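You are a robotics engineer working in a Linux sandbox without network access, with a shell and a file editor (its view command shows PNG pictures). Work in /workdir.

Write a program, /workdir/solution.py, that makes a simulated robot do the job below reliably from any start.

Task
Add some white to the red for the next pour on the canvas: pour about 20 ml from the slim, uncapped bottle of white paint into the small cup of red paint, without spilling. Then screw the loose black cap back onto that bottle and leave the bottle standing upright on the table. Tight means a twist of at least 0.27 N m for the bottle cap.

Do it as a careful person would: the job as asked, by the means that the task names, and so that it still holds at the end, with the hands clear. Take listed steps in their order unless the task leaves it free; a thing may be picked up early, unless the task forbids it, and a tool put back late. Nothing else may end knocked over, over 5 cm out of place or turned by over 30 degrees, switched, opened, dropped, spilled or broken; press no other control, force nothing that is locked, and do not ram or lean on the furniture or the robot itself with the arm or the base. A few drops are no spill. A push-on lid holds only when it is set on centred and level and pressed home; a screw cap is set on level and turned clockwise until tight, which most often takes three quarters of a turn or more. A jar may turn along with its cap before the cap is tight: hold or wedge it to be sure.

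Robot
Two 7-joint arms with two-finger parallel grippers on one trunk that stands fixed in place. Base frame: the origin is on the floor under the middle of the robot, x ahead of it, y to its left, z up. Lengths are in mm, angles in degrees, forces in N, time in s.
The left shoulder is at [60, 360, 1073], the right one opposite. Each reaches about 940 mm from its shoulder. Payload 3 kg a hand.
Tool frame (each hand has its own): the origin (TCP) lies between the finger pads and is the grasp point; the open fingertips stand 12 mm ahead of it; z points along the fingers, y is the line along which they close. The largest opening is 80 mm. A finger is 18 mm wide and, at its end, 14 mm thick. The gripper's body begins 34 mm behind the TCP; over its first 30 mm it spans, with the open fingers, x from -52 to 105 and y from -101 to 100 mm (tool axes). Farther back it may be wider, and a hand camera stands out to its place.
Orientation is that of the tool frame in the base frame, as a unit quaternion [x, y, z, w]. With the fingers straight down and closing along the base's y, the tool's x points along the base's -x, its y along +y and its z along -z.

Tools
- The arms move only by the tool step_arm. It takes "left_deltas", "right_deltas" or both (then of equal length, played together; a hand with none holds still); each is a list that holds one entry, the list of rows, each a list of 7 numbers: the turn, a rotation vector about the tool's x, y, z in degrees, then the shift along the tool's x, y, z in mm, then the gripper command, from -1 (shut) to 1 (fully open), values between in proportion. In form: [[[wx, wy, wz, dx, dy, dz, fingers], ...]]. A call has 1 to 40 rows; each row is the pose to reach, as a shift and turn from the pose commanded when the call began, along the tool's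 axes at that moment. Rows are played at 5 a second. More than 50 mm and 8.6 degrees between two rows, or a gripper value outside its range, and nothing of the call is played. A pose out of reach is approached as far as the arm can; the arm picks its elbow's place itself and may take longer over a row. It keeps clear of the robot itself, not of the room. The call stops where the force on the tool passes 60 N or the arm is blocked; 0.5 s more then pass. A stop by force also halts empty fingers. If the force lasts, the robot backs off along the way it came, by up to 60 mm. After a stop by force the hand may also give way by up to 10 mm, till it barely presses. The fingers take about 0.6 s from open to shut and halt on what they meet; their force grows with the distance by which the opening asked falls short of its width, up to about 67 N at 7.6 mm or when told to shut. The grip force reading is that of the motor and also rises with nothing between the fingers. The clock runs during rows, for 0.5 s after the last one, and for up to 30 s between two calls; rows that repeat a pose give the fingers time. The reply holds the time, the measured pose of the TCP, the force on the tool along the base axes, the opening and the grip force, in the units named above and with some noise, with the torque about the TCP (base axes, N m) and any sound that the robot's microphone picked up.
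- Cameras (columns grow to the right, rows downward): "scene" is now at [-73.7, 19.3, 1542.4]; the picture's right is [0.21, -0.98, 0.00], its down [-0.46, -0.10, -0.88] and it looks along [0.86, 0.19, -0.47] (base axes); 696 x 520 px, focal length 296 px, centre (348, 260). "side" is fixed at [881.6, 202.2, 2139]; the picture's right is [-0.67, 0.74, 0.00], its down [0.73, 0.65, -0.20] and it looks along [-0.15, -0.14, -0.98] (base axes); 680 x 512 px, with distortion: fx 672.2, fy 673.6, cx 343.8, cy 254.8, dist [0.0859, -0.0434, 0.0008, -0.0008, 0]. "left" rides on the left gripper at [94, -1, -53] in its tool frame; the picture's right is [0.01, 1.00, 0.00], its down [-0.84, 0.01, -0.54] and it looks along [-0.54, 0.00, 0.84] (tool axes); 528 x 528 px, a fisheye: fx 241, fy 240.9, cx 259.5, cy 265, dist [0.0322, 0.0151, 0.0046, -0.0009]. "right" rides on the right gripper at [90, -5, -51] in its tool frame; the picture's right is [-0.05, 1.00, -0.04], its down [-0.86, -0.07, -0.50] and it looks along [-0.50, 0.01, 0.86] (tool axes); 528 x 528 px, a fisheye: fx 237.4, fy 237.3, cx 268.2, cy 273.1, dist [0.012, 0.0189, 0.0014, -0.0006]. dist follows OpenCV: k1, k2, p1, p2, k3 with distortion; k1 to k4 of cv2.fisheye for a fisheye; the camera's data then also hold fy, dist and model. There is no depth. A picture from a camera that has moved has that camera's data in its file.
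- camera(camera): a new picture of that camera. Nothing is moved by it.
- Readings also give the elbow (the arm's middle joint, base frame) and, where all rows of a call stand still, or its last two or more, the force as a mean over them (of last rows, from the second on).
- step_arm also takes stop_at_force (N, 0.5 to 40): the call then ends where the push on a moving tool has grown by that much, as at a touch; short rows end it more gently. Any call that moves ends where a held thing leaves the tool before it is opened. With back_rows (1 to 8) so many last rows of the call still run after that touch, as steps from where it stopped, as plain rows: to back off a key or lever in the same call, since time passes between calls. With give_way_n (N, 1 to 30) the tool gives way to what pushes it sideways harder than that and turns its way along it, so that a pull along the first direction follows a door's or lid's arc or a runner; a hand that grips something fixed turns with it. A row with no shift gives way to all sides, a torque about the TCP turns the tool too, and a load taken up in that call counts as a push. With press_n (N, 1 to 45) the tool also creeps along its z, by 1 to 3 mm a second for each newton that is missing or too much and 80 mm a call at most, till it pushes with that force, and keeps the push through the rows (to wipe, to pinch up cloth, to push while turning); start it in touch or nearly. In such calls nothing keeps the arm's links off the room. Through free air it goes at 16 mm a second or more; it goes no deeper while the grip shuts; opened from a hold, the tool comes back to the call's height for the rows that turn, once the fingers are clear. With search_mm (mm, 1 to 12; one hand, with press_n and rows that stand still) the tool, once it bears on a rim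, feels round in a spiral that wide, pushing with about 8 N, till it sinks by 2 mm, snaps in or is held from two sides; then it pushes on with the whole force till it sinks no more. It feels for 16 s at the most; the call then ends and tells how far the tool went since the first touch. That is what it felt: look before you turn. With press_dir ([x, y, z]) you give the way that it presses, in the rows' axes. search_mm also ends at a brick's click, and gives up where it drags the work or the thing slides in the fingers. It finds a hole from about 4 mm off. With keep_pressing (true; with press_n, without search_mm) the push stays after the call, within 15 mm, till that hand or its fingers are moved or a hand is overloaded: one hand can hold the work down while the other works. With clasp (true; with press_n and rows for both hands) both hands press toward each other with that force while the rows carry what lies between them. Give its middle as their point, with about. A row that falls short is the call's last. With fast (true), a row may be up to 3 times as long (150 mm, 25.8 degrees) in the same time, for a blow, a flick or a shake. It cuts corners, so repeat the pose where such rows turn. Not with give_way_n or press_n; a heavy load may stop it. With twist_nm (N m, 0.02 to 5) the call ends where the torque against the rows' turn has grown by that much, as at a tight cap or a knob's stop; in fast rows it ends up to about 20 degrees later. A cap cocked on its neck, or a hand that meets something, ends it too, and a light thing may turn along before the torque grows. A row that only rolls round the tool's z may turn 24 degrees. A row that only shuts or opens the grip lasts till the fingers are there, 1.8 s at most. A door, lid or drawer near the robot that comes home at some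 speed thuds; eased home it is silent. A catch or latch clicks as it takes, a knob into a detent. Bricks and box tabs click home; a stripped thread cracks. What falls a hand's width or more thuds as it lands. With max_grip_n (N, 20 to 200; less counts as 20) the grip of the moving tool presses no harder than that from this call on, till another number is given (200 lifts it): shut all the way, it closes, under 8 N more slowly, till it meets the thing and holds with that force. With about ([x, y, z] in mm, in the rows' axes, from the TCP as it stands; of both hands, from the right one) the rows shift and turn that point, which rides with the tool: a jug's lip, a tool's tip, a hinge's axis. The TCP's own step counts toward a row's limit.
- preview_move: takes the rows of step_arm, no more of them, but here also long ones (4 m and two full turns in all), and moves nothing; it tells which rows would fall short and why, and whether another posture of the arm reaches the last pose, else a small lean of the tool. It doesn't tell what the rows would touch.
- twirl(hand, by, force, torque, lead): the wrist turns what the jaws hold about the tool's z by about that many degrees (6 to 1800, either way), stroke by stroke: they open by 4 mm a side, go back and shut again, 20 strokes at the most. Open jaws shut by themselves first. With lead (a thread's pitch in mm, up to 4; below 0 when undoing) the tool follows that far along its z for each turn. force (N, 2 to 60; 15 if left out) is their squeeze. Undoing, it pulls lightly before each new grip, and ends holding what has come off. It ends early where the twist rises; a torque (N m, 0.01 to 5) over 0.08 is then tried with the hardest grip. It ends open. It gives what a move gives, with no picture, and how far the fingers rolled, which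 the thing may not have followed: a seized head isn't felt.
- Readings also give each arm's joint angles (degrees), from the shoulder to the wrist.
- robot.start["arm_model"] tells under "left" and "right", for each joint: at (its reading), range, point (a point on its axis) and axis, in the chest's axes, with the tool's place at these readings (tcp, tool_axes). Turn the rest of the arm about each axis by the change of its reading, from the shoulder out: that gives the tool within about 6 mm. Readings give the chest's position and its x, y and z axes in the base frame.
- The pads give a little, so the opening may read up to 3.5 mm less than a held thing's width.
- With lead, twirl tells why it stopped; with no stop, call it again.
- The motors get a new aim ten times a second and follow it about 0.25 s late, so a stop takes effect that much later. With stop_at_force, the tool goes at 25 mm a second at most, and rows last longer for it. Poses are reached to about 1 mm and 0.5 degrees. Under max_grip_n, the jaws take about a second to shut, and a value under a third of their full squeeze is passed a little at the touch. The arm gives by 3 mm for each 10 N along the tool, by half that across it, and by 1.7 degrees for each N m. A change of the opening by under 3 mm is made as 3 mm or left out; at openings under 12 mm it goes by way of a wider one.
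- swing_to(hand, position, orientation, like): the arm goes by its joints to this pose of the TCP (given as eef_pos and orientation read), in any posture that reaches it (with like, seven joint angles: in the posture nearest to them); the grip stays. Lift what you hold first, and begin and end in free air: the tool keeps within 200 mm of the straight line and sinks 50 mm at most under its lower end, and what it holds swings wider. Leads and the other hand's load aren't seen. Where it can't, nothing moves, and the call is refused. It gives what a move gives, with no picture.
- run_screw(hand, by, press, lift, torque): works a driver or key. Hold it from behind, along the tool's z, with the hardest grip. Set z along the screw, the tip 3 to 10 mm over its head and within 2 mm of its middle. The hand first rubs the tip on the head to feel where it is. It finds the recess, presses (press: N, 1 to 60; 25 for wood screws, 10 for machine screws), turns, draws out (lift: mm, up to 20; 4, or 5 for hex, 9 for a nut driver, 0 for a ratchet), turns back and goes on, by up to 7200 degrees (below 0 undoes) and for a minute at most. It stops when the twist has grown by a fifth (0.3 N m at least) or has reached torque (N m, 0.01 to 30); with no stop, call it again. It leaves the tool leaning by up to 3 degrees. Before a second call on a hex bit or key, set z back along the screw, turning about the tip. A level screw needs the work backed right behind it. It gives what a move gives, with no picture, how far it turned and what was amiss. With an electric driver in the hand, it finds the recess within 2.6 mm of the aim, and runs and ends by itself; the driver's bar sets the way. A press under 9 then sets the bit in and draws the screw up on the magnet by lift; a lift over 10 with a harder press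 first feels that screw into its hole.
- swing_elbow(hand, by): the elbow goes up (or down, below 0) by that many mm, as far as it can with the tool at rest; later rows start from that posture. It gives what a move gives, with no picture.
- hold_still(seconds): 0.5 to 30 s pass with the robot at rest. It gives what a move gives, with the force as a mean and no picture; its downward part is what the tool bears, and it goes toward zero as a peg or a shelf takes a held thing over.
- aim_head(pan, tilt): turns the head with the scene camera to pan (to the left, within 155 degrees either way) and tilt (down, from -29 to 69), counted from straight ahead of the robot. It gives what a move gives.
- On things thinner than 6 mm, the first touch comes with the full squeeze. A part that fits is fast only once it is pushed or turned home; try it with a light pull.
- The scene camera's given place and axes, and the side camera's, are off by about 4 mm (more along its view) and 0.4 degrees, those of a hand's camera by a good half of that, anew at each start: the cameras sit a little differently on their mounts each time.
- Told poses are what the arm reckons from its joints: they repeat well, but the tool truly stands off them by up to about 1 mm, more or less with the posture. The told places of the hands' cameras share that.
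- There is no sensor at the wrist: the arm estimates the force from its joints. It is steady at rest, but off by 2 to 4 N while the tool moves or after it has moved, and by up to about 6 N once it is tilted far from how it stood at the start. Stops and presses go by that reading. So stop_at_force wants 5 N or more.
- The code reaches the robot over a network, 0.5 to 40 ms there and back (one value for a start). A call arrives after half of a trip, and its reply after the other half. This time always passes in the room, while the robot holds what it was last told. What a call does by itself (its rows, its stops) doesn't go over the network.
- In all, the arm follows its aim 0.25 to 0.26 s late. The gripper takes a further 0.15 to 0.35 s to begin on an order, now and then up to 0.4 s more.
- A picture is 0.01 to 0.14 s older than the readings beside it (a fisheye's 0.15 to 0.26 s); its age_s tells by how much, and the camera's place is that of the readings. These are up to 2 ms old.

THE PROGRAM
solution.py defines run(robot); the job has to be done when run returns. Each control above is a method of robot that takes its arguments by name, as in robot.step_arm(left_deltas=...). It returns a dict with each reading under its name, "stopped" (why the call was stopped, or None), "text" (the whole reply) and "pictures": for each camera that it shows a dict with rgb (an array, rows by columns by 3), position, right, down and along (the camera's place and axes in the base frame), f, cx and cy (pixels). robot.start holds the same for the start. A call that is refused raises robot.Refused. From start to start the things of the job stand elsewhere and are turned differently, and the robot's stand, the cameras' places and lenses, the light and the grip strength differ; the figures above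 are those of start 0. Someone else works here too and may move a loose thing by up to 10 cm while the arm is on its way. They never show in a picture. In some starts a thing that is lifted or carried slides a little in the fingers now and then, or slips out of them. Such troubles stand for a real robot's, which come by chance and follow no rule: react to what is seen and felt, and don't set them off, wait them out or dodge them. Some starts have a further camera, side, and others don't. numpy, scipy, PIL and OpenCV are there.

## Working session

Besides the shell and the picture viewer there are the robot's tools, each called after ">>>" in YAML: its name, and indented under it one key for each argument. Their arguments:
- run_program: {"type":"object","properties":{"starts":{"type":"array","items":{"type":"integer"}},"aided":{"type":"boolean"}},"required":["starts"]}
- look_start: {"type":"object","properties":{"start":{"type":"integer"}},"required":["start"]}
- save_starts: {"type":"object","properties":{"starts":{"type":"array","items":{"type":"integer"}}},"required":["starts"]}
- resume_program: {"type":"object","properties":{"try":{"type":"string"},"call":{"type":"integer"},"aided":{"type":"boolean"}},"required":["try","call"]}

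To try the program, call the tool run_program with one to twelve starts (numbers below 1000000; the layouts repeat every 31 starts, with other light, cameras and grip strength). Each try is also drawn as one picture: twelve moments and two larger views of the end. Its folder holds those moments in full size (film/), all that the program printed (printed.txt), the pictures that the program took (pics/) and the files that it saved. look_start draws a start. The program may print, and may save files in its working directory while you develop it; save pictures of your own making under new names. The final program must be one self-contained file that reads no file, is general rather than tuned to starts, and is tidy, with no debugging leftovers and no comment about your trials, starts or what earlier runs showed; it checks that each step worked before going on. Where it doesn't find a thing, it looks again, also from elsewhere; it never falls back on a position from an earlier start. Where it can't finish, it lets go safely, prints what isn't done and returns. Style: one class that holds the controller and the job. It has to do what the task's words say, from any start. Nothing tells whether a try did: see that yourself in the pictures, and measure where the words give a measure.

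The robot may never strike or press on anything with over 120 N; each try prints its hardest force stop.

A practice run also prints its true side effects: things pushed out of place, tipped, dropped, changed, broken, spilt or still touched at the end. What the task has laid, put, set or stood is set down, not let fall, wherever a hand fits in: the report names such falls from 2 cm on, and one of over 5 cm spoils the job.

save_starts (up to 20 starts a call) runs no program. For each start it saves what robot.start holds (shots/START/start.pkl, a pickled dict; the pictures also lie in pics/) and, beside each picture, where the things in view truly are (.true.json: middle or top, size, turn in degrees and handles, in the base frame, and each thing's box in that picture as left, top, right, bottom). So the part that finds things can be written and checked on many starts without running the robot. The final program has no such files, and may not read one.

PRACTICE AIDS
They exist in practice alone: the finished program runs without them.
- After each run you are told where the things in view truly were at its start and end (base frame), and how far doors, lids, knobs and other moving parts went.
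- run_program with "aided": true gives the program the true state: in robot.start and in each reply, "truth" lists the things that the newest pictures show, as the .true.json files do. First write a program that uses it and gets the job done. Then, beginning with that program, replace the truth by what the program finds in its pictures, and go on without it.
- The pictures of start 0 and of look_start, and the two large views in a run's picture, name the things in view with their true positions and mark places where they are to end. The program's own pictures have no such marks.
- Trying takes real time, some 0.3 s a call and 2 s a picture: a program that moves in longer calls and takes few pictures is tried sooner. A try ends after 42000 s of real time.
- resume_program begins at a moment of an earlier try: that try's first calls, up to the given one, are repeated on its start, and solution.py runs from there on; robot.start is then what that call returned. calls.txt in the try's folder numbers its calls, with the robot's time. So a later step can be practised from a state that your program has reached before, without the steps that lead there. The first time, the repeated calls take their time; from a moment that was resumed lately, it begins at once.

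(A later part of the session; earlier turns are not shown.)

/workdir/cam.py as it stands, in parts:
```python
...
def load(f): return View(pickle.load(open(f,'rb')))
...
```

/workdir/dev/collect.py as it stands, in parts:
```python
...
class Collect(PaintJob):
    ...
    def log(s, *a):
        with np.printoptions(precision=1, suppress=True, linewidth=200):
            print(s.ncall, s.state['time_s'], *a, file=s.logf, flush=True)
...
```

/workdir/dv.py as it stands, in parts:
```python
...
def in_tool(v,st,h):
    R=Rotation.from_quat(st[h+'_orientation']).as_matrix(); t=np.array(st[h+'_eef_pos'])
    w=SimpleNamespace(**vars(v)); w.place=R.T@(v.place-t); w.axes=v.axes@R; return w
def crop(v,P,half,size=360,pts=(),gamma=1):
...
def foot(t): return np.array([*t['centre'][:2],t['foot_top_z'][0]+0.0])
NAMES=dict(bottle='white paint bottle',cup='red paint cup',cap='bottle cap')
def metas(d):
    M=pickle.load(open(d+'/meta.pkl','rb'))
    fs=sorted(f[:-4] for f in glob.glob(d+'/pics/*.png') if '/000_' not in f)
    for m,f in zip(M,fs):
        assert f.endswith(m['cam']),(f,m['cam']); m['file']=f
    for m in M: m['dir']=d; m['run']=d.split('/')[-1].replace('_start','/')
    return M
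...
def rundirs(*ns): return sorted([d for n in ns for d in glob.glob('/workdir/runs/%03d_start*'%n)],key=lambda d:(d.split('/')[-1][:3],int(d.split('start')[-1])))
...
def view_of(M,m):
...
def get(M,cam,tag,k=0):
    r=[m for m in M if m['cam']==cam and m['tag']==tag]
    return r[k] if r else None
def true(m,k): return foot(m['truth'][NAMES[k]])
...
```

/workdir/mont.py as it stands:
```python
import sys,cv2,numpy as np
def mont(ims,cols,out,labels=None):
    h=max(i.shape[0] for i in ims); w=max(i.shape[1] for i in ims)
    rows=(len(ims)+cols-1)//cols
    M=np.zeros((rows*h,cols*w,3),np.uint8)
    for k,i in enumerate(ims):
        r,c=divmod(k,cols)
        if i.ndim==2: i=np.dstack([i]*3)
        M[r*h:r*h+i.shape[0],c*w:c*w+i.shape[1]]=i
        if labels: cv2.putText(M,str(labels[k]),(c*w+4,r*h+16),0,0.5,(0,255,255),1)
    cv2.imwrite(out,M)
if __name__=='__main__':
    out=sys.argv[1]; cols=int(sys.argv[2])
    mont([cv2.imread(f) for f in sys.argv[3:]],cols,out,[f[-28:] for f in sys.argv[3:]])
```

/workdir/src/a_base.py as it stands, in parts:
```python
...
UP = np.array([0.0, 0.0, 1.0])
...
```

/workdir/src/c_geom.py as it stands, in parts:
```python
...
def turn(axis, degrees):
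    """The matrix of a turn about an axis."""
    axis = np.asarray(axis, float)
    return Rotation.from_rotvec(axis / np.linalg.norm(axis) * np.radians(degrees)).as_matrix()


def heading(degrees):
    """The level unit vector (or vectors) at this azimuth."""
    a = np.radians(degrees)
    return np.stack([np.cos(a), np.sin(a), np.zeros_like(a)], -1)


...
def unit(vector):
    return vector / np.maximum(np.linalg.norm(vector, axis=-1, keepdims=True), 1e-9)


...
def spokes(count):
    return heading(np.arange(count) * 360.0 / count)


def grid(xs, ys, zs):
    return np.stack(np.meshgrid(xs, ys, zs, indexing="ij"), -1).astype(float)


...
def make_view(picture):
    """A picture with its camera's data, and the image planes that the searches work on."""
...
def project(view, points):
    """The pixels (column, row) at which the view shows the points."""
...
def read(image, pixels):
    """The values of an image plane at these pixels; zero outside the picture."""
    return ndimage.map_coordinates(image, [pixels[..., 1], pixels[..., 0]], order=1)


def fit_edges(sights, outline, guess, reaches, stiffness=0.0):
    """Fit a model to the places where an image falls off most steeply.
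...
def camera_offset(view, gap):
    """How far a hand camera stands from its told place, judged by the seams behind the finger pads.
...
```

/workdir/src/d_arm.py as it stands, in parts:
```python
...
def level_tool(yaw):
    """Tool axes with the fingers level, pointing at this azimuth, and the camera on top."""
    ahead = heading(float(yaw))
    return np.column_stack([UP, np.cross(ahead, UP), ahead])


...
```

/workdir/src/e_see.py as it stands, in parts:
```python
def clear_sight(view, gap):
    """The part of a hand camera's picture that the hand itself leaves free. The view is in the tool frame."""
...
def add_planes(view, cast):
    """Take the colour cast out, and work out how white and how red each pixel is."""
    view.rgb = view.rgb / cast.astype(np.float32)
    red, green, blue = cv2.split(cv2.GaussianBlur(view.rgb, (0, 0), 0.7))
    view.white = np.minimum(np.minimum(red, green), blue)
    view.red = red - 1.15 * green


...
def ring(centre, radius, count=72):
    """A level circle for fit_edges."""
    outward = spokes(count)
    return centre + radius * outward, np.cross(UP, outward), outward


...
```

View /workdir/v/a.png

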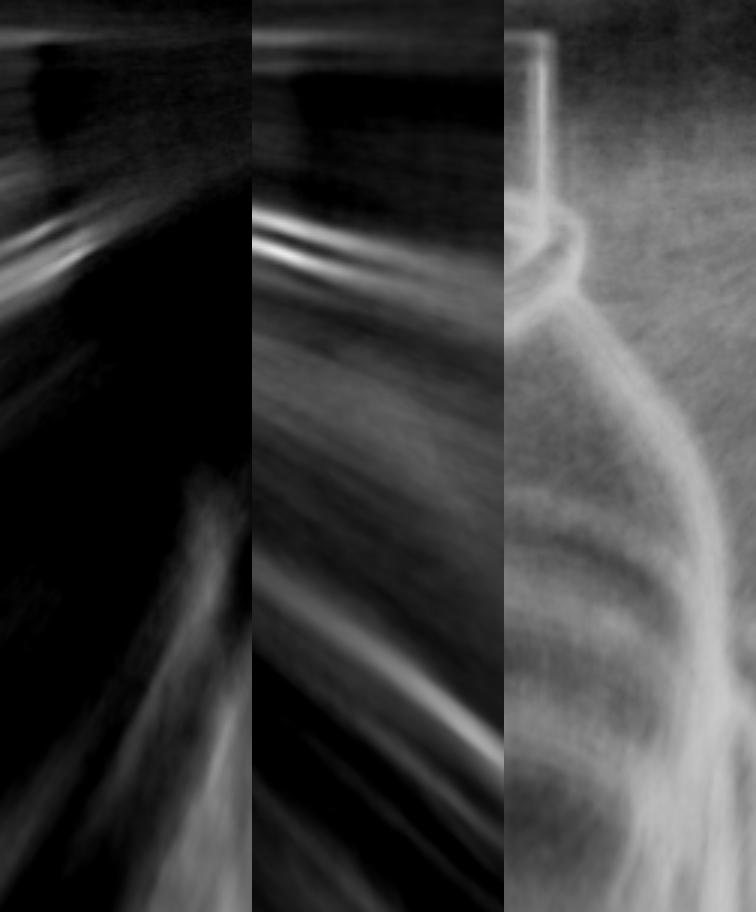

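```bash
cd /workdir && cat >> src/e_see.py <<'E'


# ---------------------------------------------------------------- things at close range

def wire_model(arcs, lines):
    """Points and directions along level arcs (radius, height, first angle, last angle, count) and lines."""
    points, along = [], []
    for radius, height, first, last, count in arcs:
        outward = heading(np.linspace(first, last, count))
        points.append(radius * outward + height * UP)
        along.append(np.cross(UP, outward))
    for first, last, count in lines:
        for mirror in ([1, 1, 1], [1, -1, 1]):
            points.append(np.linspace(first, last, count) * mirror)
            along.append(0 * points[-1] + unit(points[-1][-1] - points[-1][0]))
    return np.concatenate(points), np.concatenate(along)


def bottle_wires():
    """The edges that a level hand sees of the bottle in it. The origin is the mouth, x points away from the hand."""
    return wire_model([(15.0, -18.4, 110, 250, 14), (12.0, -16.3, 130, 230, 8), (11.5, -18.2, -60, 60, 10),
                       (11.5, -15.7, -65, 65, 10), (12.0, -0.2, 120, 240, 8), (27.2, -58.4, 0, 348, 30)],
                      [((-2.7, 12.0, -13), (-2.7, 12.0, -1), 10)])


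def match_wires(view, wires, start, stages):
    """The pose (x, y, z, turn about y) at which wires lie best on edges of either sign, and how well (0 to 1).

    Each stage tries a grid round the best pose so far: it gives the spans, then the steps.
    """
    down, across = np.gradient(np.log(cv2.GaussianBlur(view.grey, (0, 0), 1.2) + 20))
    slope = across + 1j * down
    field = slope ** 2 / (np.abs(slope) * np.hypot(np.abs(slope), 0.012) + 1e-12)
    best = np.array(start, float)
    for spans, steps in stages:
        offsets = [step * np.arange(-(span // step), span // step + 1) for span, step in zip(spans, steps)]
        places, results = best[:3] + grid(*offsets[:3]).reshape(-1, 1, 3), []
        for lean in best[3] + offsets[3]:
            points, along = (part @ turn([0, 1, 0], lean).T for part in wires)
            pixels = project(view, places + points)
            normal = -(unit(project(view, places + points + 0.1 * along) - pixels) @ [1, 1j]) ** 2
            scores = (read(field.real, pixels) * normal.real + read(field.imag, pixels) * normal.imag).mean(1)
            results.append((scores.max(), *places[scores.argmax(), 0], lean))
        score, *best = max(results)
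        best = np.array(best)
    return best, score
E
cat > t2.py <<'E'
from dv import *
import time
D=pickle.load(open('v/held.pkl','rb'))
L=level_tool(0)
def up(v):
    w=SimpleNamespace(**vars(v)); w.place=L@v.place; w.axes=v.axes@L.T; w.grey=v.grey.astype(np.float32); return w
W=bottle_wires(); E=[]; last=None
for run,tag,v,b in D:
    t0=time.process_time()
    w=up(v); b=L@b+153*UP; b[1]=0
    p,s=match_wires(w,W,[0.7,0,80.3,0],[((14,0.5,35,0),(2,.5,.7,1)),((2,.5,1,12),(1,.25,.5,2)),((.8,.25,.4,1.5),(.4,.125,.2,.5))])
    E.append([*(p[:3]-b),p[3],s,time.process_time()-t0])
    if tag in('set',) or s<.5 or abs(p[3])>2.5: print(run,tag,np.array(E[-1]))
E=np.array(E); print(E.mean(0),E.std(0),E.min(0),E.max(0))
E
python3 t2.py
```

```text
011/0 set [ 2.42 -0.25 -2.4   1.    0.73  0.18]
011/2 set [ 2.25  0.25 -1.1  -0.5   0.66  0.18]
011/3 set [ 2.26  0.12 -2.31  0.5   0.75  0.18]
011/4 set [ 1.95  0.25 -1.6   0.    0.71  0.18]
011/6 set [ 1.25  0.   -1.1  -0.5   0.73  0.2 ]
011/7 set [ 2.26 -0.12 -1.4   0.    0.69  0.19]
011/8 set [ 2.3   0.25 -0.8   0.    0.63  0.19]
011/10 set [ 2.83 -0.5  -0.3   0.    0.62  0.18]
011/11 set [ 2.37 -0.25 -0.8   0.    0.6   0.18]
011/12 set [ 1.73 -0.5  -1.3   0.    0.79  0.18]
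011/13 set [ 2.79  0.12 -2.1   0.    0.68  0.19]
011/14 set [ 3.25 -0.88 -1.3   0.    0.71  0.21]
012/15 set [ 6.22 -0.38 -1.89  2.    0.64  0.22]
012/16 set [ 2.37  0.25 -2.1   0.    0.66  0.2 ]
012/17 set [ 2.19 -0.25 -1.4   0.5   0.65  0.19]
012/18 set [ 0.8   0.12 -0.61 -0.5   0.71  0.19]
012/19 set [ 1.52  0.   -1.5   0.    0.64  0.19]
012/20 set [ 2.4  -0.12 -1.7   0.    0.74  0.19]
012/21 set [ 1.37 -0.75 -3.    0.    0.76  0.18]
012/23 set [ 1.47  0.75 -0.7   0.    0.68  0.19]
012/24 set [ 2.5   0.5  -1.8   0.    0.7   0.19]
012/25 set [ 3.4   0.   -0.9   0.    0.59  0.19]
012/26 set [ 2.32  0.25 -2.1  -1.    0.67  0.21]
012/27 set [ 1.7   0.12 -1.3   0.    0.77  0.17]
[ 2.25 -0.01 -1.53  0.01  0.71  0.19] [0.91 0.4  0.75 0.45 0.05 0.01] [ 0.15 -0.88 -3.6  -1.5   0.59  0.17] [6.22 1.12 0.3  2.   0.84 0.26]
```

```bash
cd /workdir && cat > t2.py <<'E'
from dv import *
import time
D=pickle.load(open('v/held.pkl','rb'))[1::3]
L=level_tool(0)
def up(v):
    w=SimpleNamespace(**vars(v)); w.place=L@v.place; w.axes=v.axes@L.T; w.grey=v.grey.astype(np.float32); return w
def field(v):
    dn,ac=np.gradient(np.log(cv2.GaussianBlur(v.grey,(0,0),1.2)+20)); sl=ac+1j*dn; a=np.abs(sl)
    return (a/np.hypot(a,.02)*(sl/(a+1e-9))**2).astype(np.complex64)
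def sc(v,F,P,T):
    px=project(v,P); t=unit(project(v,P+0.1*T)-px); n=-(t[...,0]+1j*t[...,1])**2
    return read(F.real,px)*n.real+read(F.imag,px)*n.imag
k=.96
arcs=[[15.0*k, -18.4*k, 110, 250, 14], [12.0*k, -16.3*k, 125, 235, 8], [11.5*k, -18.2*k, -60, 60, 10],[11.5*k, -15.7*k, -65, 65, 10], [12.0*k, 0, 120, 240, 8], [26.8, -56.5, 0, 348, 30]]
nr=11.6
V=[(up(v),L@b*[1,0,1]+151.6*UP) for _,_,v,b in D]; del D
F=[field(v) for v,_ in V]
for it in range(3):
    W=wire_model(arcs,[((-2.6,nr,-13),(-2.6,nr,-1),10)])
    R=[match_wires(v,W,[*b,0],[((4,.5,2,0),(1,.25,.4,2)),((.8,.25,.4,0),(.4,.125,.2,.5))]) for v,b in V]
    E=np.array([[*(p[:3]-b),s] for (p,s),(v,b) in zip(R,V)]); print(E.mean(0),E.std(0))
    B=[p[:3]-E.mean(0)[:3] for p,s in R]
    for a in arcs:
        G=grid(a[0]+np.arange(-1,1.01,.1),a[1]+np.arange(-1.5,1.51,.1),[0]).reshape(-1,3); o=heading(np.linspace(*a[2:]))
        S=sum(sc(v,f,b+G[:,0,None,None]*o+G[:,1,None,None]*UP,np.cross(UP,o)).mean(1) for (v,_),f,b in zip(V,F,B))/len(V)
        a[:2]=G[S.argmax(),:2]; print('  ',np.array(a),S.max().round(2))
    rs=nr+np.arange(-1,1.01,.1); S=[np.mean([sc(v,f,b+w[0],w[1]).mean() for (v,_),f,b in zip(V,F,B)]) for r in rs for w in [wire_model([],[((-2.6,r,-13),(-2.6,r,-1),10)])]]
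    print(np.array(S)); nr=rs[np.argmax(S)]; print(nr)
E
python3 t2.py
```

```text
[ 0.71  0.   -0.4   0.7 ] [0.61 0.4  0.71 0.05]
   [ 14.2  -17.76 110.   250.    14.  ] 0.72
   [ 10.92 -16.15 125.   235.     8.  ] 0.65
   [ 12.04 -15.97 -60.    60.    10.  ] 0.85
   [ 11.94 -15.67 -65.    65.    10.  ] 0.89
   [ 11.42  -0.4  120.   240.     8.  ] 0.52
   [ 26.4 -56.1   0.  348.   30. ] 0.62
[ 0.29  0.3   0.3   0.29  0.31  0.37  0.44  0.52  0.58  0.59  0.55  0.48  0.39  0.3   0.22  0.14  0.07  0.02 -0.02 -0.05 -0.07]
11.5
[ 0.   -0.04  0.01  0.71] [0.64 0.39 0.73 0.05]
   [ 14.2  -17.76 110.   250.    14.  ] 0.73
   [ 10.92 -16.15 125.   235.     8.  ] 0.68
   [ 12.44 -15.87 -60.    60.    10.  ] 0.91
   [ 11.84 -15.67 -65.    65.    10.  ] 0.91
   [ 11.52  -0.4  120.   240.     8.  ] 0.55
   [ 26.4 -56.1   0.  348.   30. ] 0.62
[ 0.27  0.31  0.33  0.33  0.31  0.3   0.31  0.38  0.49  0.59  0.62  0.6   0.55  0.47  0.39  0.28  0.17  0.06 -0.01 -0.06 -0.09]
11.5
[ 0.03 -0.03 -0.05  0.72] [0.58 0.4  0.7  0.05]
   [ 14.2  -17.76 110.   250.    14.  ] 0.74
   [ 10.92 -16.15 125.   235.     8.  ] 0.68
   [ 12.44 -15.87 -60.    60.    10.  ] 0.9
   [ 11.84 -15.67 -65.    65.    10.  ] 0.9
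   [ 11.52  -0.4  120.   240.     8.  ] 0.55
   [ 26.4 -56.1   0.  348.   30. ] 0.62
[ 0.27  0.31  0.33  0.33  0.32  0.3   0.32  0.39  0.49  0.58  0.61  0.59  0.54  0.47  0.39  0.29  0.17  0.07 -0.   -0.06 -0.09]
11.5
```

```bash
cd /workdir && python3 - <<'E'
s=open('src/e_see.py').read()
i=s.index('    return wire_model([(15.0'); j=s.index('def match_wires')
s=s[:i]+'''    return wire_model([(14.2, -18.2, 110, 250, 14), (10.9, -16.5, 125, 235, 8), (11.3, -18.3, -60, 60, 10),
                       (11.5, -16.0, -65, 65, 10), (11.5, -0.8, 120, 240, 8), (26.4, -56.5, 0, 348, 30)],
                      [((-2.6, 11.5, -13), (-2.6, 11.5, -1.5), 10)])


'''+s[j:]
open('src/e_see.py','w').write(s)
E
cat > t.py <<'E'
from dv import *
ims=[];lab=[]
for d in rundirs(11,12)[4::3]:
    M=metas(d)
    if get(M,'left','capped') is None: continue
    for cam,tag in (('left','over'),('left','touch'),('left','tw'),('left','capped'),('right','above'),('right','over')):
        m=get(M,cam,tag); v=view_of(M,m); b=true(m,'bottle')
        ims.append(crop(v,b+(157 if cam=='left' else 155 if tag=='over' else 170)*UP,110 if cam=='left' else 75,260,[],0.6)); lab.append(M[0]['run'][4:]+tag)
mont(ims[:30],6,'v/a.png',lab)
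E
python3 t.py
```

```text
(no output)
```

View /workdir/v/a.png

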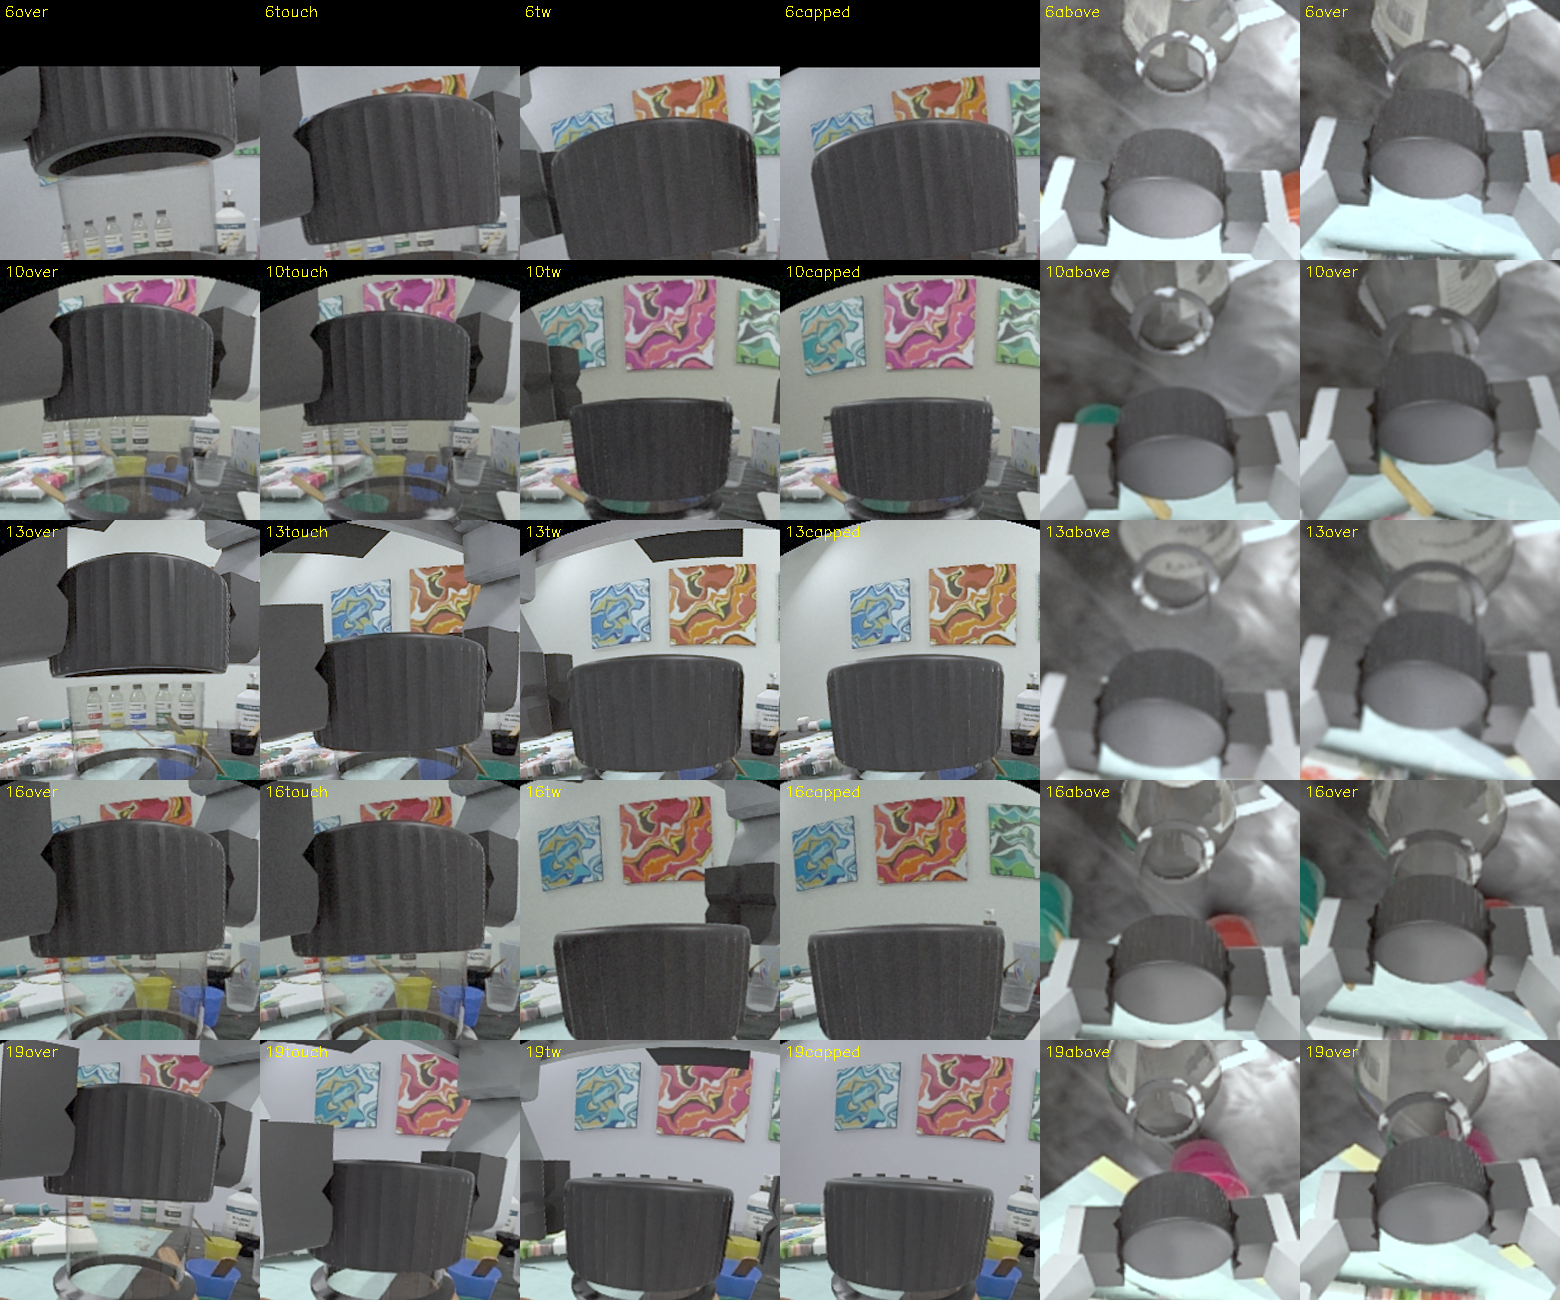

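```bash
cd /workdir && grep -h "twirl" runs/011_start6/log.txt runs/018_start26/log.txt | cut -c1-400 | head -5; grep -h "^[0-9]* [0-9.]* step_arm" runs/011_start10/log.txt runs/012_start16/log.txt | cut -c1-300; grep -h " touch \| over " runs/012_start16/log.txt runs/011_start10/log.txt| cut -c1-250
cat > t.py <<'E'
from dv import *
ims=[];lab=[]
for d in rundirs(11,12):
    M=metas(d); m=get(M,'left','tilt60'); v=view_of(M,m); c=true(m,'cup')
    ims.append(crop(v,c+50*UP,95,260,[ring(c+52.5*UP,35,36)[0]],0.8)); lab.append(M[0]['run'][4:])
mont(ims,6,'v/a.png',lab)
E
python3 t.py
```

```text
66 104.2 twirl ['fingers rolled: 252.0', 'strokes: 5', 'stopped: the twist at the wrist rose to the torque asked for']
42 48.3 step_arm ["stopped in row 11 (left hand): the force on the tool changed by as much as was asked; the commanded pose now lies on the row's line, as far along as the tool got"]
67 72.0 step_arm ["stopped in row 5 (right hand): the force on the tool changed by as much as was asked; the commanded pose now lies on the row's line, as far along as the tool got"]
42 46.1 step_arm ["stopped in row 10 (left hand): the force on the tool changed by as much as was asked; the commanded pose now lies on the row's line, as far along as the tool got"]
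65 68.6 step_arm ["stopped in row 4 (right hand): the force on the tool changed by as much as was asked; the commanded pose now lies on the row's line, as far along as the tool got"]
63 67.2 right over [735.4 -19.4 960.1] 29.9 [('bottle', [736.0, -20.0, 868.0], 0), ('cup', [837.0, 156.0, 818.0], 0), ('cap', [736.0, -20.0, 952.0], 0)]
64 67.2 left over [735.6 -20.3 853.8] 50.1 [('bottle', [736.0, -20.0, 868.0], 0), ('cup', [837.0, 156.0, 818.0], 0), ('cap', [736.0, -20.0, 953.0], 0)]
66 68.6 left touch [735.5 -20.3 853.8] 50.1 [('bottle', [736.0, -20.0, 868.0], 0), ('cup', [837.0, 156.0, 818.0], 0), ('cap', [736.0, -20.0, 952.0], 0)]
67 68.6 right touch [735.7 -19.4 960.1] 29.9 [('bottle', [736.0, -20.0, 868.0], 0), ('cup', [837.0, 156.0, 818.0], 0), ('cap', [736.0, -20.0, 952.0], 0)]
65 70.5 right over [707.   25.9 961.7] 29.4 [('bottle', [707.0, 25.0, 868.0], 0), ('cup', [818.0, 386.0, 818.0], 0), ('cap', [708.0, 26.0, 953.0], 0)]
66 70.5 left over [706.1  25.5 855.3] 50.6 [('bottle', [707.0, 25.0, 868.0], 0), ('cup', [818.0, 386.0, 818.0], 0), ('cap', [708.0, 26.0, 953.0], 0)]
68 72.0 left touch [706.1  25.6 855.3] 50.6 [('bottle', [707.0, 25.0, 868.0], 0), ('cup', [818.0, 386.0, 818.0], 0), ('cap', [707.0, 26.0, 953.0], 1)]
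69 72.0 right touch [706.8  26.2 960.9] 29.4 [('bottle', [707.0, 25.0, 868.0], 0), ('cup', [818.0, 386.0, 818.0], 0), ('cap', [707.0, 26.0, 953.0], 1)]
```

View /workdir/v/a.png

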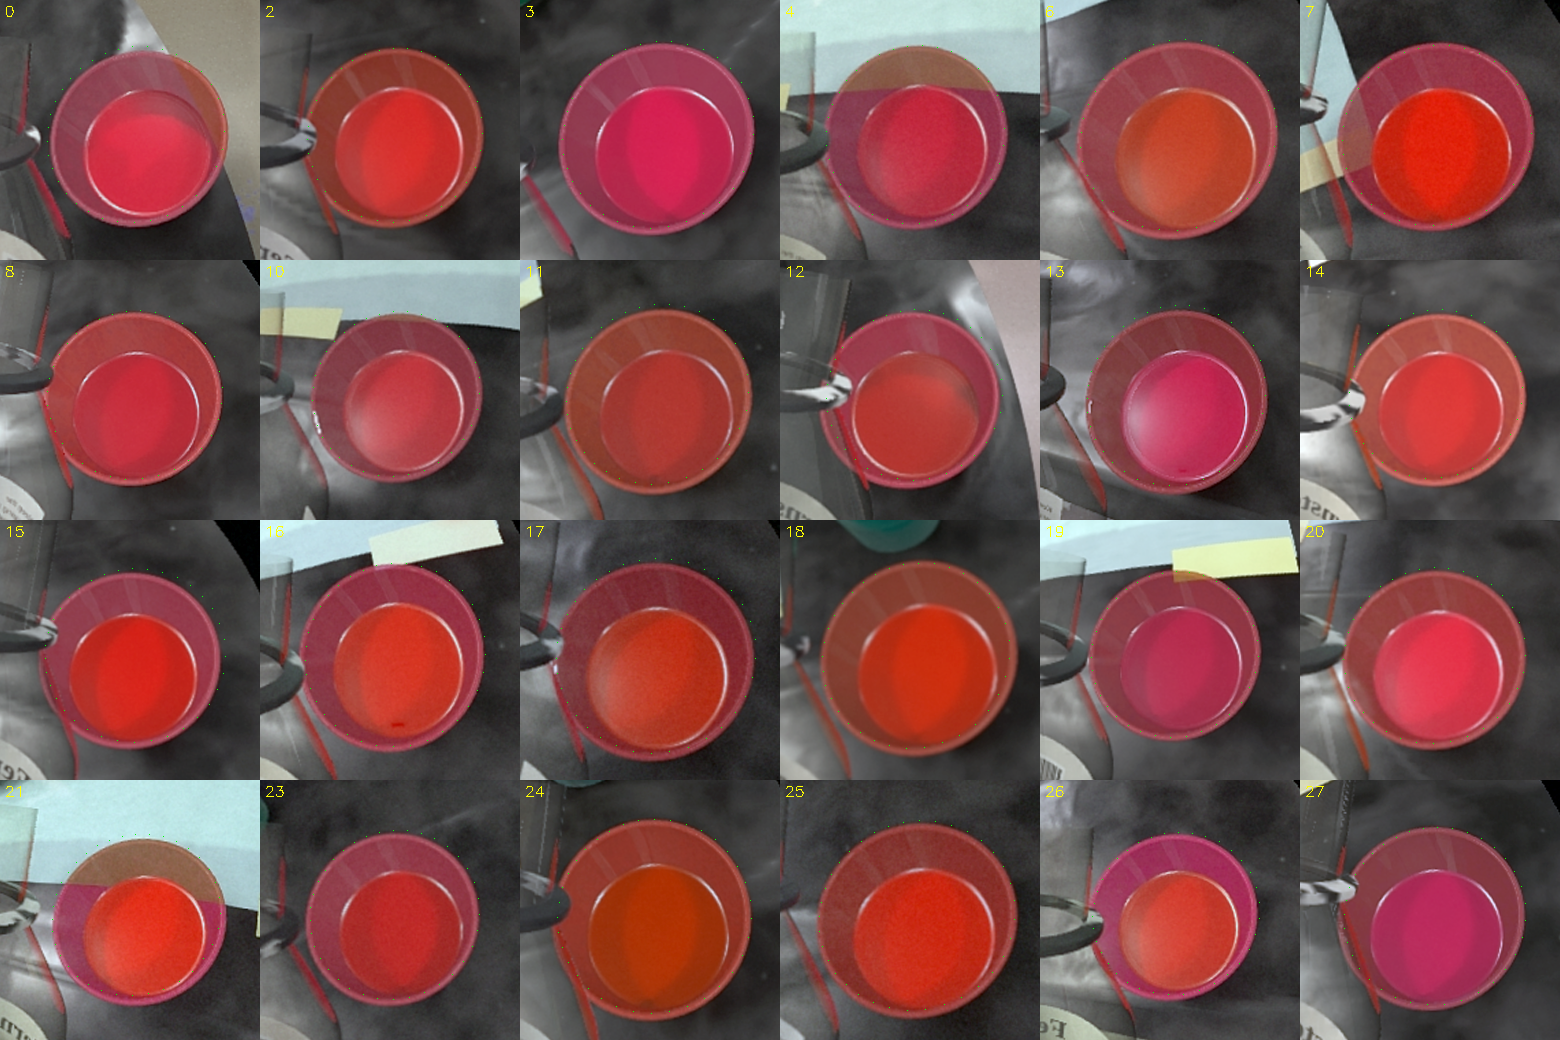

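```bash
cd /workdir && cat runs/007_start22/printed.txt | cut -c1-220 | tail -40; python3 - <<'E'
import pickle
d=pickle.load(open('runs/007_start22/d020_left_98_10.pkl','rb')); print(type(d), d.keys() if isinstance(d,dict) else len(d))
print([t for t in d.get('truth',[]) if 'paint' in t['name']])
E
```

```text
t 25.6 left [689.  371.7 892.8] err [0.7 0.3 0. ] q [ 21.7  27.  -14.4 118.6 -88.4  45.4 -96.4] gap 51.4 41.6 F [0.2, 0.2, 1.5] [0.05, 0.41, -0.19]
t 28.6 right [767.7 216.9 874.6] err [ -7.3 -33.1  14.6] q [31.  87.  14.8 26.1 92.5 39.2 62.1] gap 80.0 0.1 F [-2.7, 0.1, -1.5] [0.0, -0.27, -0.47]
t 30.1 left [681.6 371.8 889.8] err None q [  20.1   28.3  -11.3  115.2  -72.7   51.8 -124.1] gap 51.4 41.2 F [1.1, -2.4, 2.1] [0.07, 0.37, 0.05]
t 35.2 left [684.3 373.4 903.2] err None q [  18.9   29.7   -8.9  110.1  -63.3   59.9 -142.8] gap 51.4 42.2 F [-0.4, -1.3, 0.1] [0.12, 0.22, -0.22]
t 40.3 left [684.1 372.6 905.7] err None q [  18.9   29.9   -8.6  109.3  -62.4   61.5 -146.2] gap 51.4 41.4 F [-0.9, -1.0, -1.9] [0.31, 0.2, 0.0]
t 59.5 left [685.1 371.4 908.6] err None q [  19.    30.2   -8.3  108.3  -61.3   63.  -147.6] gap 51.4 41.0 F [-0.2, -0.8, -0.5] [0.2, 0.21, 0.1]
t 78.9 left [686.8 372.1 910.4] err None q [  18.7   30.7   -7.9  107.1  -60.1   64.3 -151.2] gap 51.3 40.7 F [0.5, -1.1, 0.4] [0.1, 0.38, 0.06]
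t 98.1 left [687.1 371.9 913.8] err None q [  18.6   30.9   -7.6  106.3  -59.3   65.6 -153.4] gap 51.1 40.2 F [-0.9, -1.2, -0.4] [0.32, 0.21, -0.22]
t 117.2 left [689.2 371.1 916.2] err None q [  18.8   31.8   -7.5  104.6  -58.5   67.8 -155.3] gap 51.1 40.8 F [-0.9, -0.6, -0.4] [0.36, 0.19, -0.16]
<class 'dict'> dict_keys(['position', 'right', 'down', 'along', 'f', 'cx', 'cy', 'fy', 'dist', 'model', 'age_s', 'rgb', 'st', 'truth', 'cam'])Traceback (most recent call last):
  File "<stdin>", line 3, in <module>
TypeError: string indices must be integers, not 'str'
```

```bash
cd /workdir && cat > t.py <<'E'
from dv import *
ims=[];lab=[]
fs=sorted(glob.glob('runs/007_start22/d*_left_*.pkl'))
for f in [fs[i] for i in (0,1,2,3,4,6,8,10,12,14,16,18,20,22,23)]:
    d=pickle.load(open(f,'rb')); v=make_view(d); T=d['truth']; c=foot(T['red paint cup'])
    ims.append(crop(v,c+55*UP,125,310,[],0.8)); lab.append(f[26:-4])
print({k:T[k] for k in NAMES.values()})
mont(ims,5,'v/a.png',lab)
E
python3 t.py
```

```text
{'white paint bottle': {'name': 'white paint bottle', 'centre': [700.0, 368.0, 900.0], 'size': [54.0, 54.0, 153.0], 'yaw': -108.0, 'tilt': 60, 'foot_top_z': [837.0, 963.0]}, 'red paint cup': {'name': 'red paint cup', 'centre': [776.0, 346.0, 824.0], 'size': [70.0, 70.0, 52.0], 'yaw': 155.0, 'tilt': 0, 'foot_top_z': [797.0, 850.0]}, 'bottle cap': {'name': 'bottle cap', 'centre': [780.0, -131.0, 805.0], 'size': [31.0, 31.0, 16.0], 'yaw': -71.0, 'tilt': 0, 'foot_top_z': [797.0, 813.0]}}
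```

View /workdir/v/a.png

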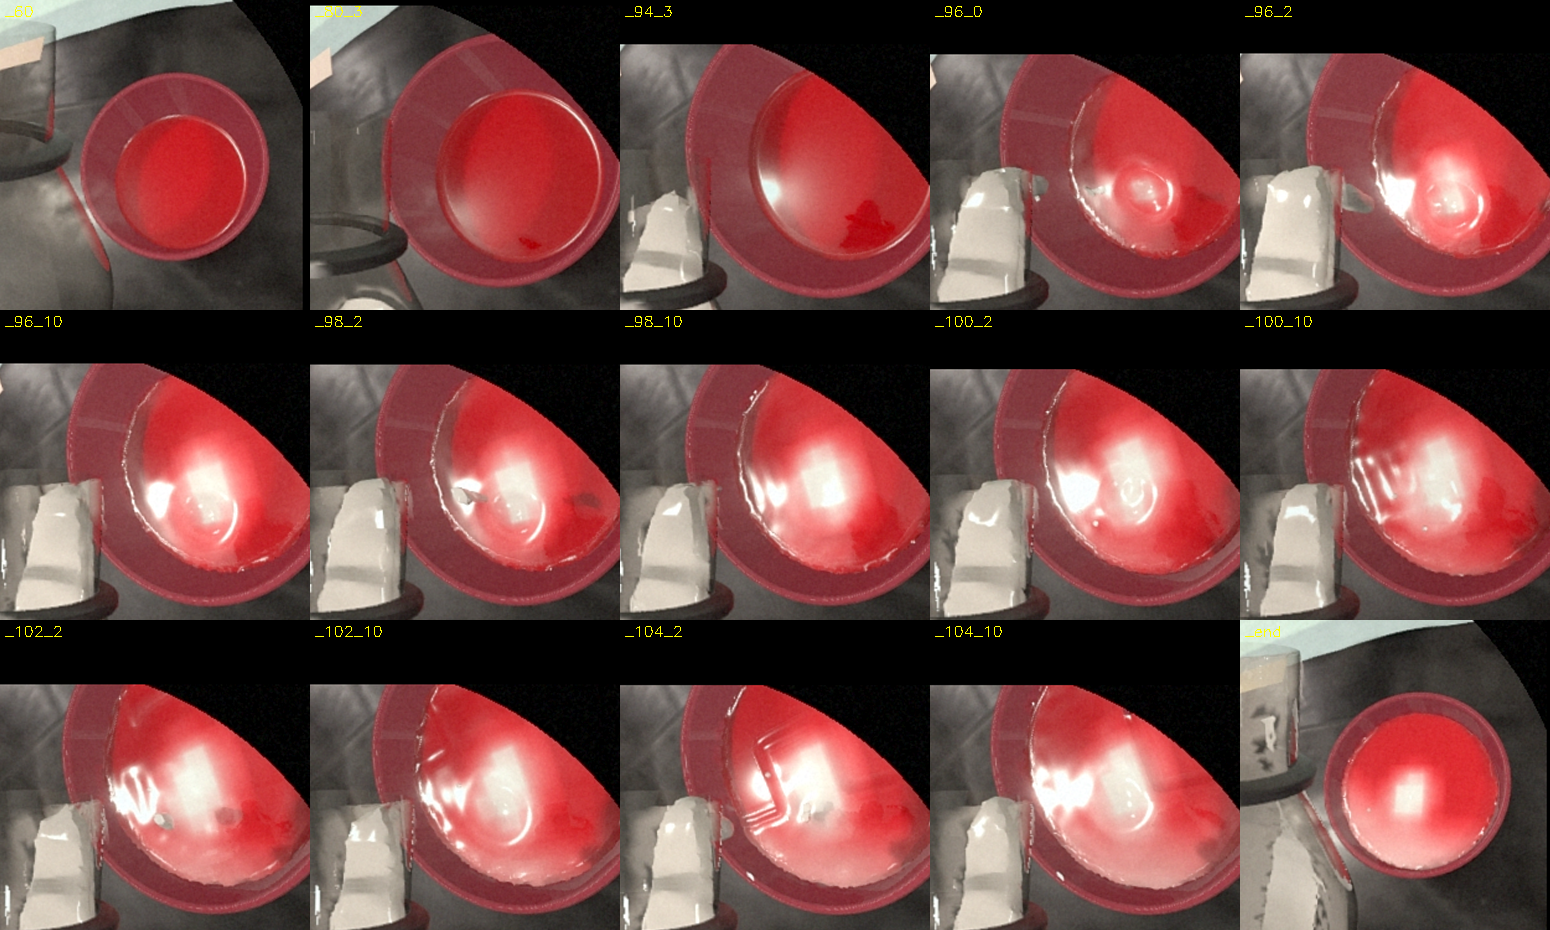

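```bash
cd /workdir && cat > t.py <<'E'
from dv import *
ims=[];lab=[]
fs=sorted(glob.glob('runs/007_start22/d*_left_*.pkl'))
S=pickle.load(open('shots/22/start.pkl','rb')); v0=make_view(S['pictures']['left']); off=camera_offset(in_tool(v0,S,'left'),80); print(off)
def wall(v,rim):
    hs=np.arange(51,18,-.2); o=spokes(120)
    P=rim+(hs[:,None,None]-52.5)*UP+np.interp(hs,[0,52.5],[24.3,33])[:,None,None]*o
    px=project(v,P); return np.stack([read(v.rgb[...,c],px)*read(v.valid,px) for c in (2,1,0)],-1)
V=[]
for f in fs:
    d=pickle.load(open(f,'rb')); v=make_view(d); st=d['st']; v.place=v.place+Rotation.from_quat(st['left_orientation']).as_matrix()@off
    v.valid=clear_sight(in_tool(v,st,'left'),51); add_planes(v,np.array([1.06,1,.94])); V.append((f[26:-4],v,foot(d['truth']['red paint cup'])))
for d in rundirs(11,12):
    M=metas(d); m=get(M,'left','tilt60'); V.append((M[0]['run'],view_of(M,m),true(m,'cup')))
pickle.dump(V,open('v/cups.pkl','wb'))
for k,(n,v,c) in enumerate(V):
    rim,share,con=fit_edges([(v,v.red)],lambda _,p:ring(p,35),c+52.5*UP,(10,4,2),np.array([0,0,.5]))
    print(n,rim-c,round(share,2),round(con),end=' | ' if k%2==0 else '\n')
    if k in (0,1,2,3,4,6,8,10,12,14,16,18,20,22,23) or k in range(26,41): ims.append(cv2.resize(np.clip(wall(v,rim)*1.2,0,255).astype(np.uint8),(310,165))); lab.append(n)
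mont(ims,5,'v/a.png',lab)
E
python3 t.py
```

```text
[-3.13 -1.73  5.05]
_60 [-2.65  0.35 55.24] 1.0 19 | _80_3 [-2.27 -0.22 54.93] 0.68 18
_94_3 [-2.18 -0.07 54.69] 0.58 19 | _96_0 [-2.81  0.36 53.12] 0.51 18
_96_2 [-1.96 -0.22 54.72] 0.51 20 | _96_4 [-1.97 -0.19 54.62] 0.51 18
_96_10 [-1.95 -0.2  54.68] 0.5 20 | _98_0 [-2.04  0.05 54.98] 0.51 18
_98_2 [-2.07 -0.04 54.96] 0.51 19 | _98_4 [-2.08 -0.06 55.02] 0.51 19
_98_10 [-2.07 -0.05 54.99] 0.53 19 | _100_0 [-1.5  -0.45 55.13] 0.53 18
_100_2 [-1.8  -0.31 54.82] 0.51 18 | _100_4 [-1.83 -0.27 54.75] 0.49 17
_100_10 [-1.83 -0.27 54.78] 0.47 18 | _102_0 [-2.4  -0.12 54.39] 0.51 18
_102_2 [-1.76 -0.19 55.11] 0.51 18 | _102_4 [-1.76 -0.16 55.08] 0.49 18
_102_10 [-1.75 -0.24 55.15] 0.49 18 | _104_0 [-1.66 -0.21 55.22] 0.46 19
_104_2 [-1.8  -0.03 55.06] 0.49 19 | _104_4 [-1.81 -0.04 55.  ] 0.5 19
_104_10 [-1.81 -0.04 55.14] 0.47 18 | _end [-1.87 -0.39 54.47] 1.0 19
_end [-2.56 -0.27 55.23] 1.0 21 | _end [-2.57 -0.3  55.27] 1.0 19
011/0 [-0.65  1.67 51.61] 1.0 18 | 011/2 [-2.28  0.5  56.15] 0.89 19
011/3 [-1.86  1.63 55.1 ] 1.0 22 | 011/4 [-2.09 -0.98 55.96] 0.86 21
011/6 [-3.11 -0.03 55.42] 0.93 21 | 011/7 [-2.17  0.45 57.07] 1.0 23
011/8 [-2.59  0.82 55.3 ] 0.88 24 | 011/10 [-2.24 -1.16 55.11] 0.93 17
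011/11 [-3.68  0.33 54.55] 1.0 17 | 011/12 [ 1.96  3.26 56.11] 0.89 23
011/13 [-3.01 -0.69 53.89] 1.0 18 | 011/14 [-2.99 -0.7  53.94] 0.85 22
012/15 [-2.47  2.46 53.95] 0.92 20 | 012/16 [-1.73  1.44 55.65] 0.94 22
012/17 [-2.9   0.32 53.84] 0.9 18 | 012/18 [-3.15 -1.35 57.85] 1.0 15
012/19 [-1.52 -0.43 56.21] 1.0 20 | 012/20 [-1.99 -0.29 53.11] 1.0 20
012/21 [-3.33 -2.51 54.17] 1.0 28 | 012/23 [-2.49  1.35 55.  ] 1.0 19
012/24 [-2.36  1.29 56.35] 0.86 19 | 012/25 [-2.8  -0.29 54.87] 0.99 19
012/26 [-2.4   1.26 55.28] 0.88 28 | 012/27 [-2.15  1.52 56.25] 0.92 17
```

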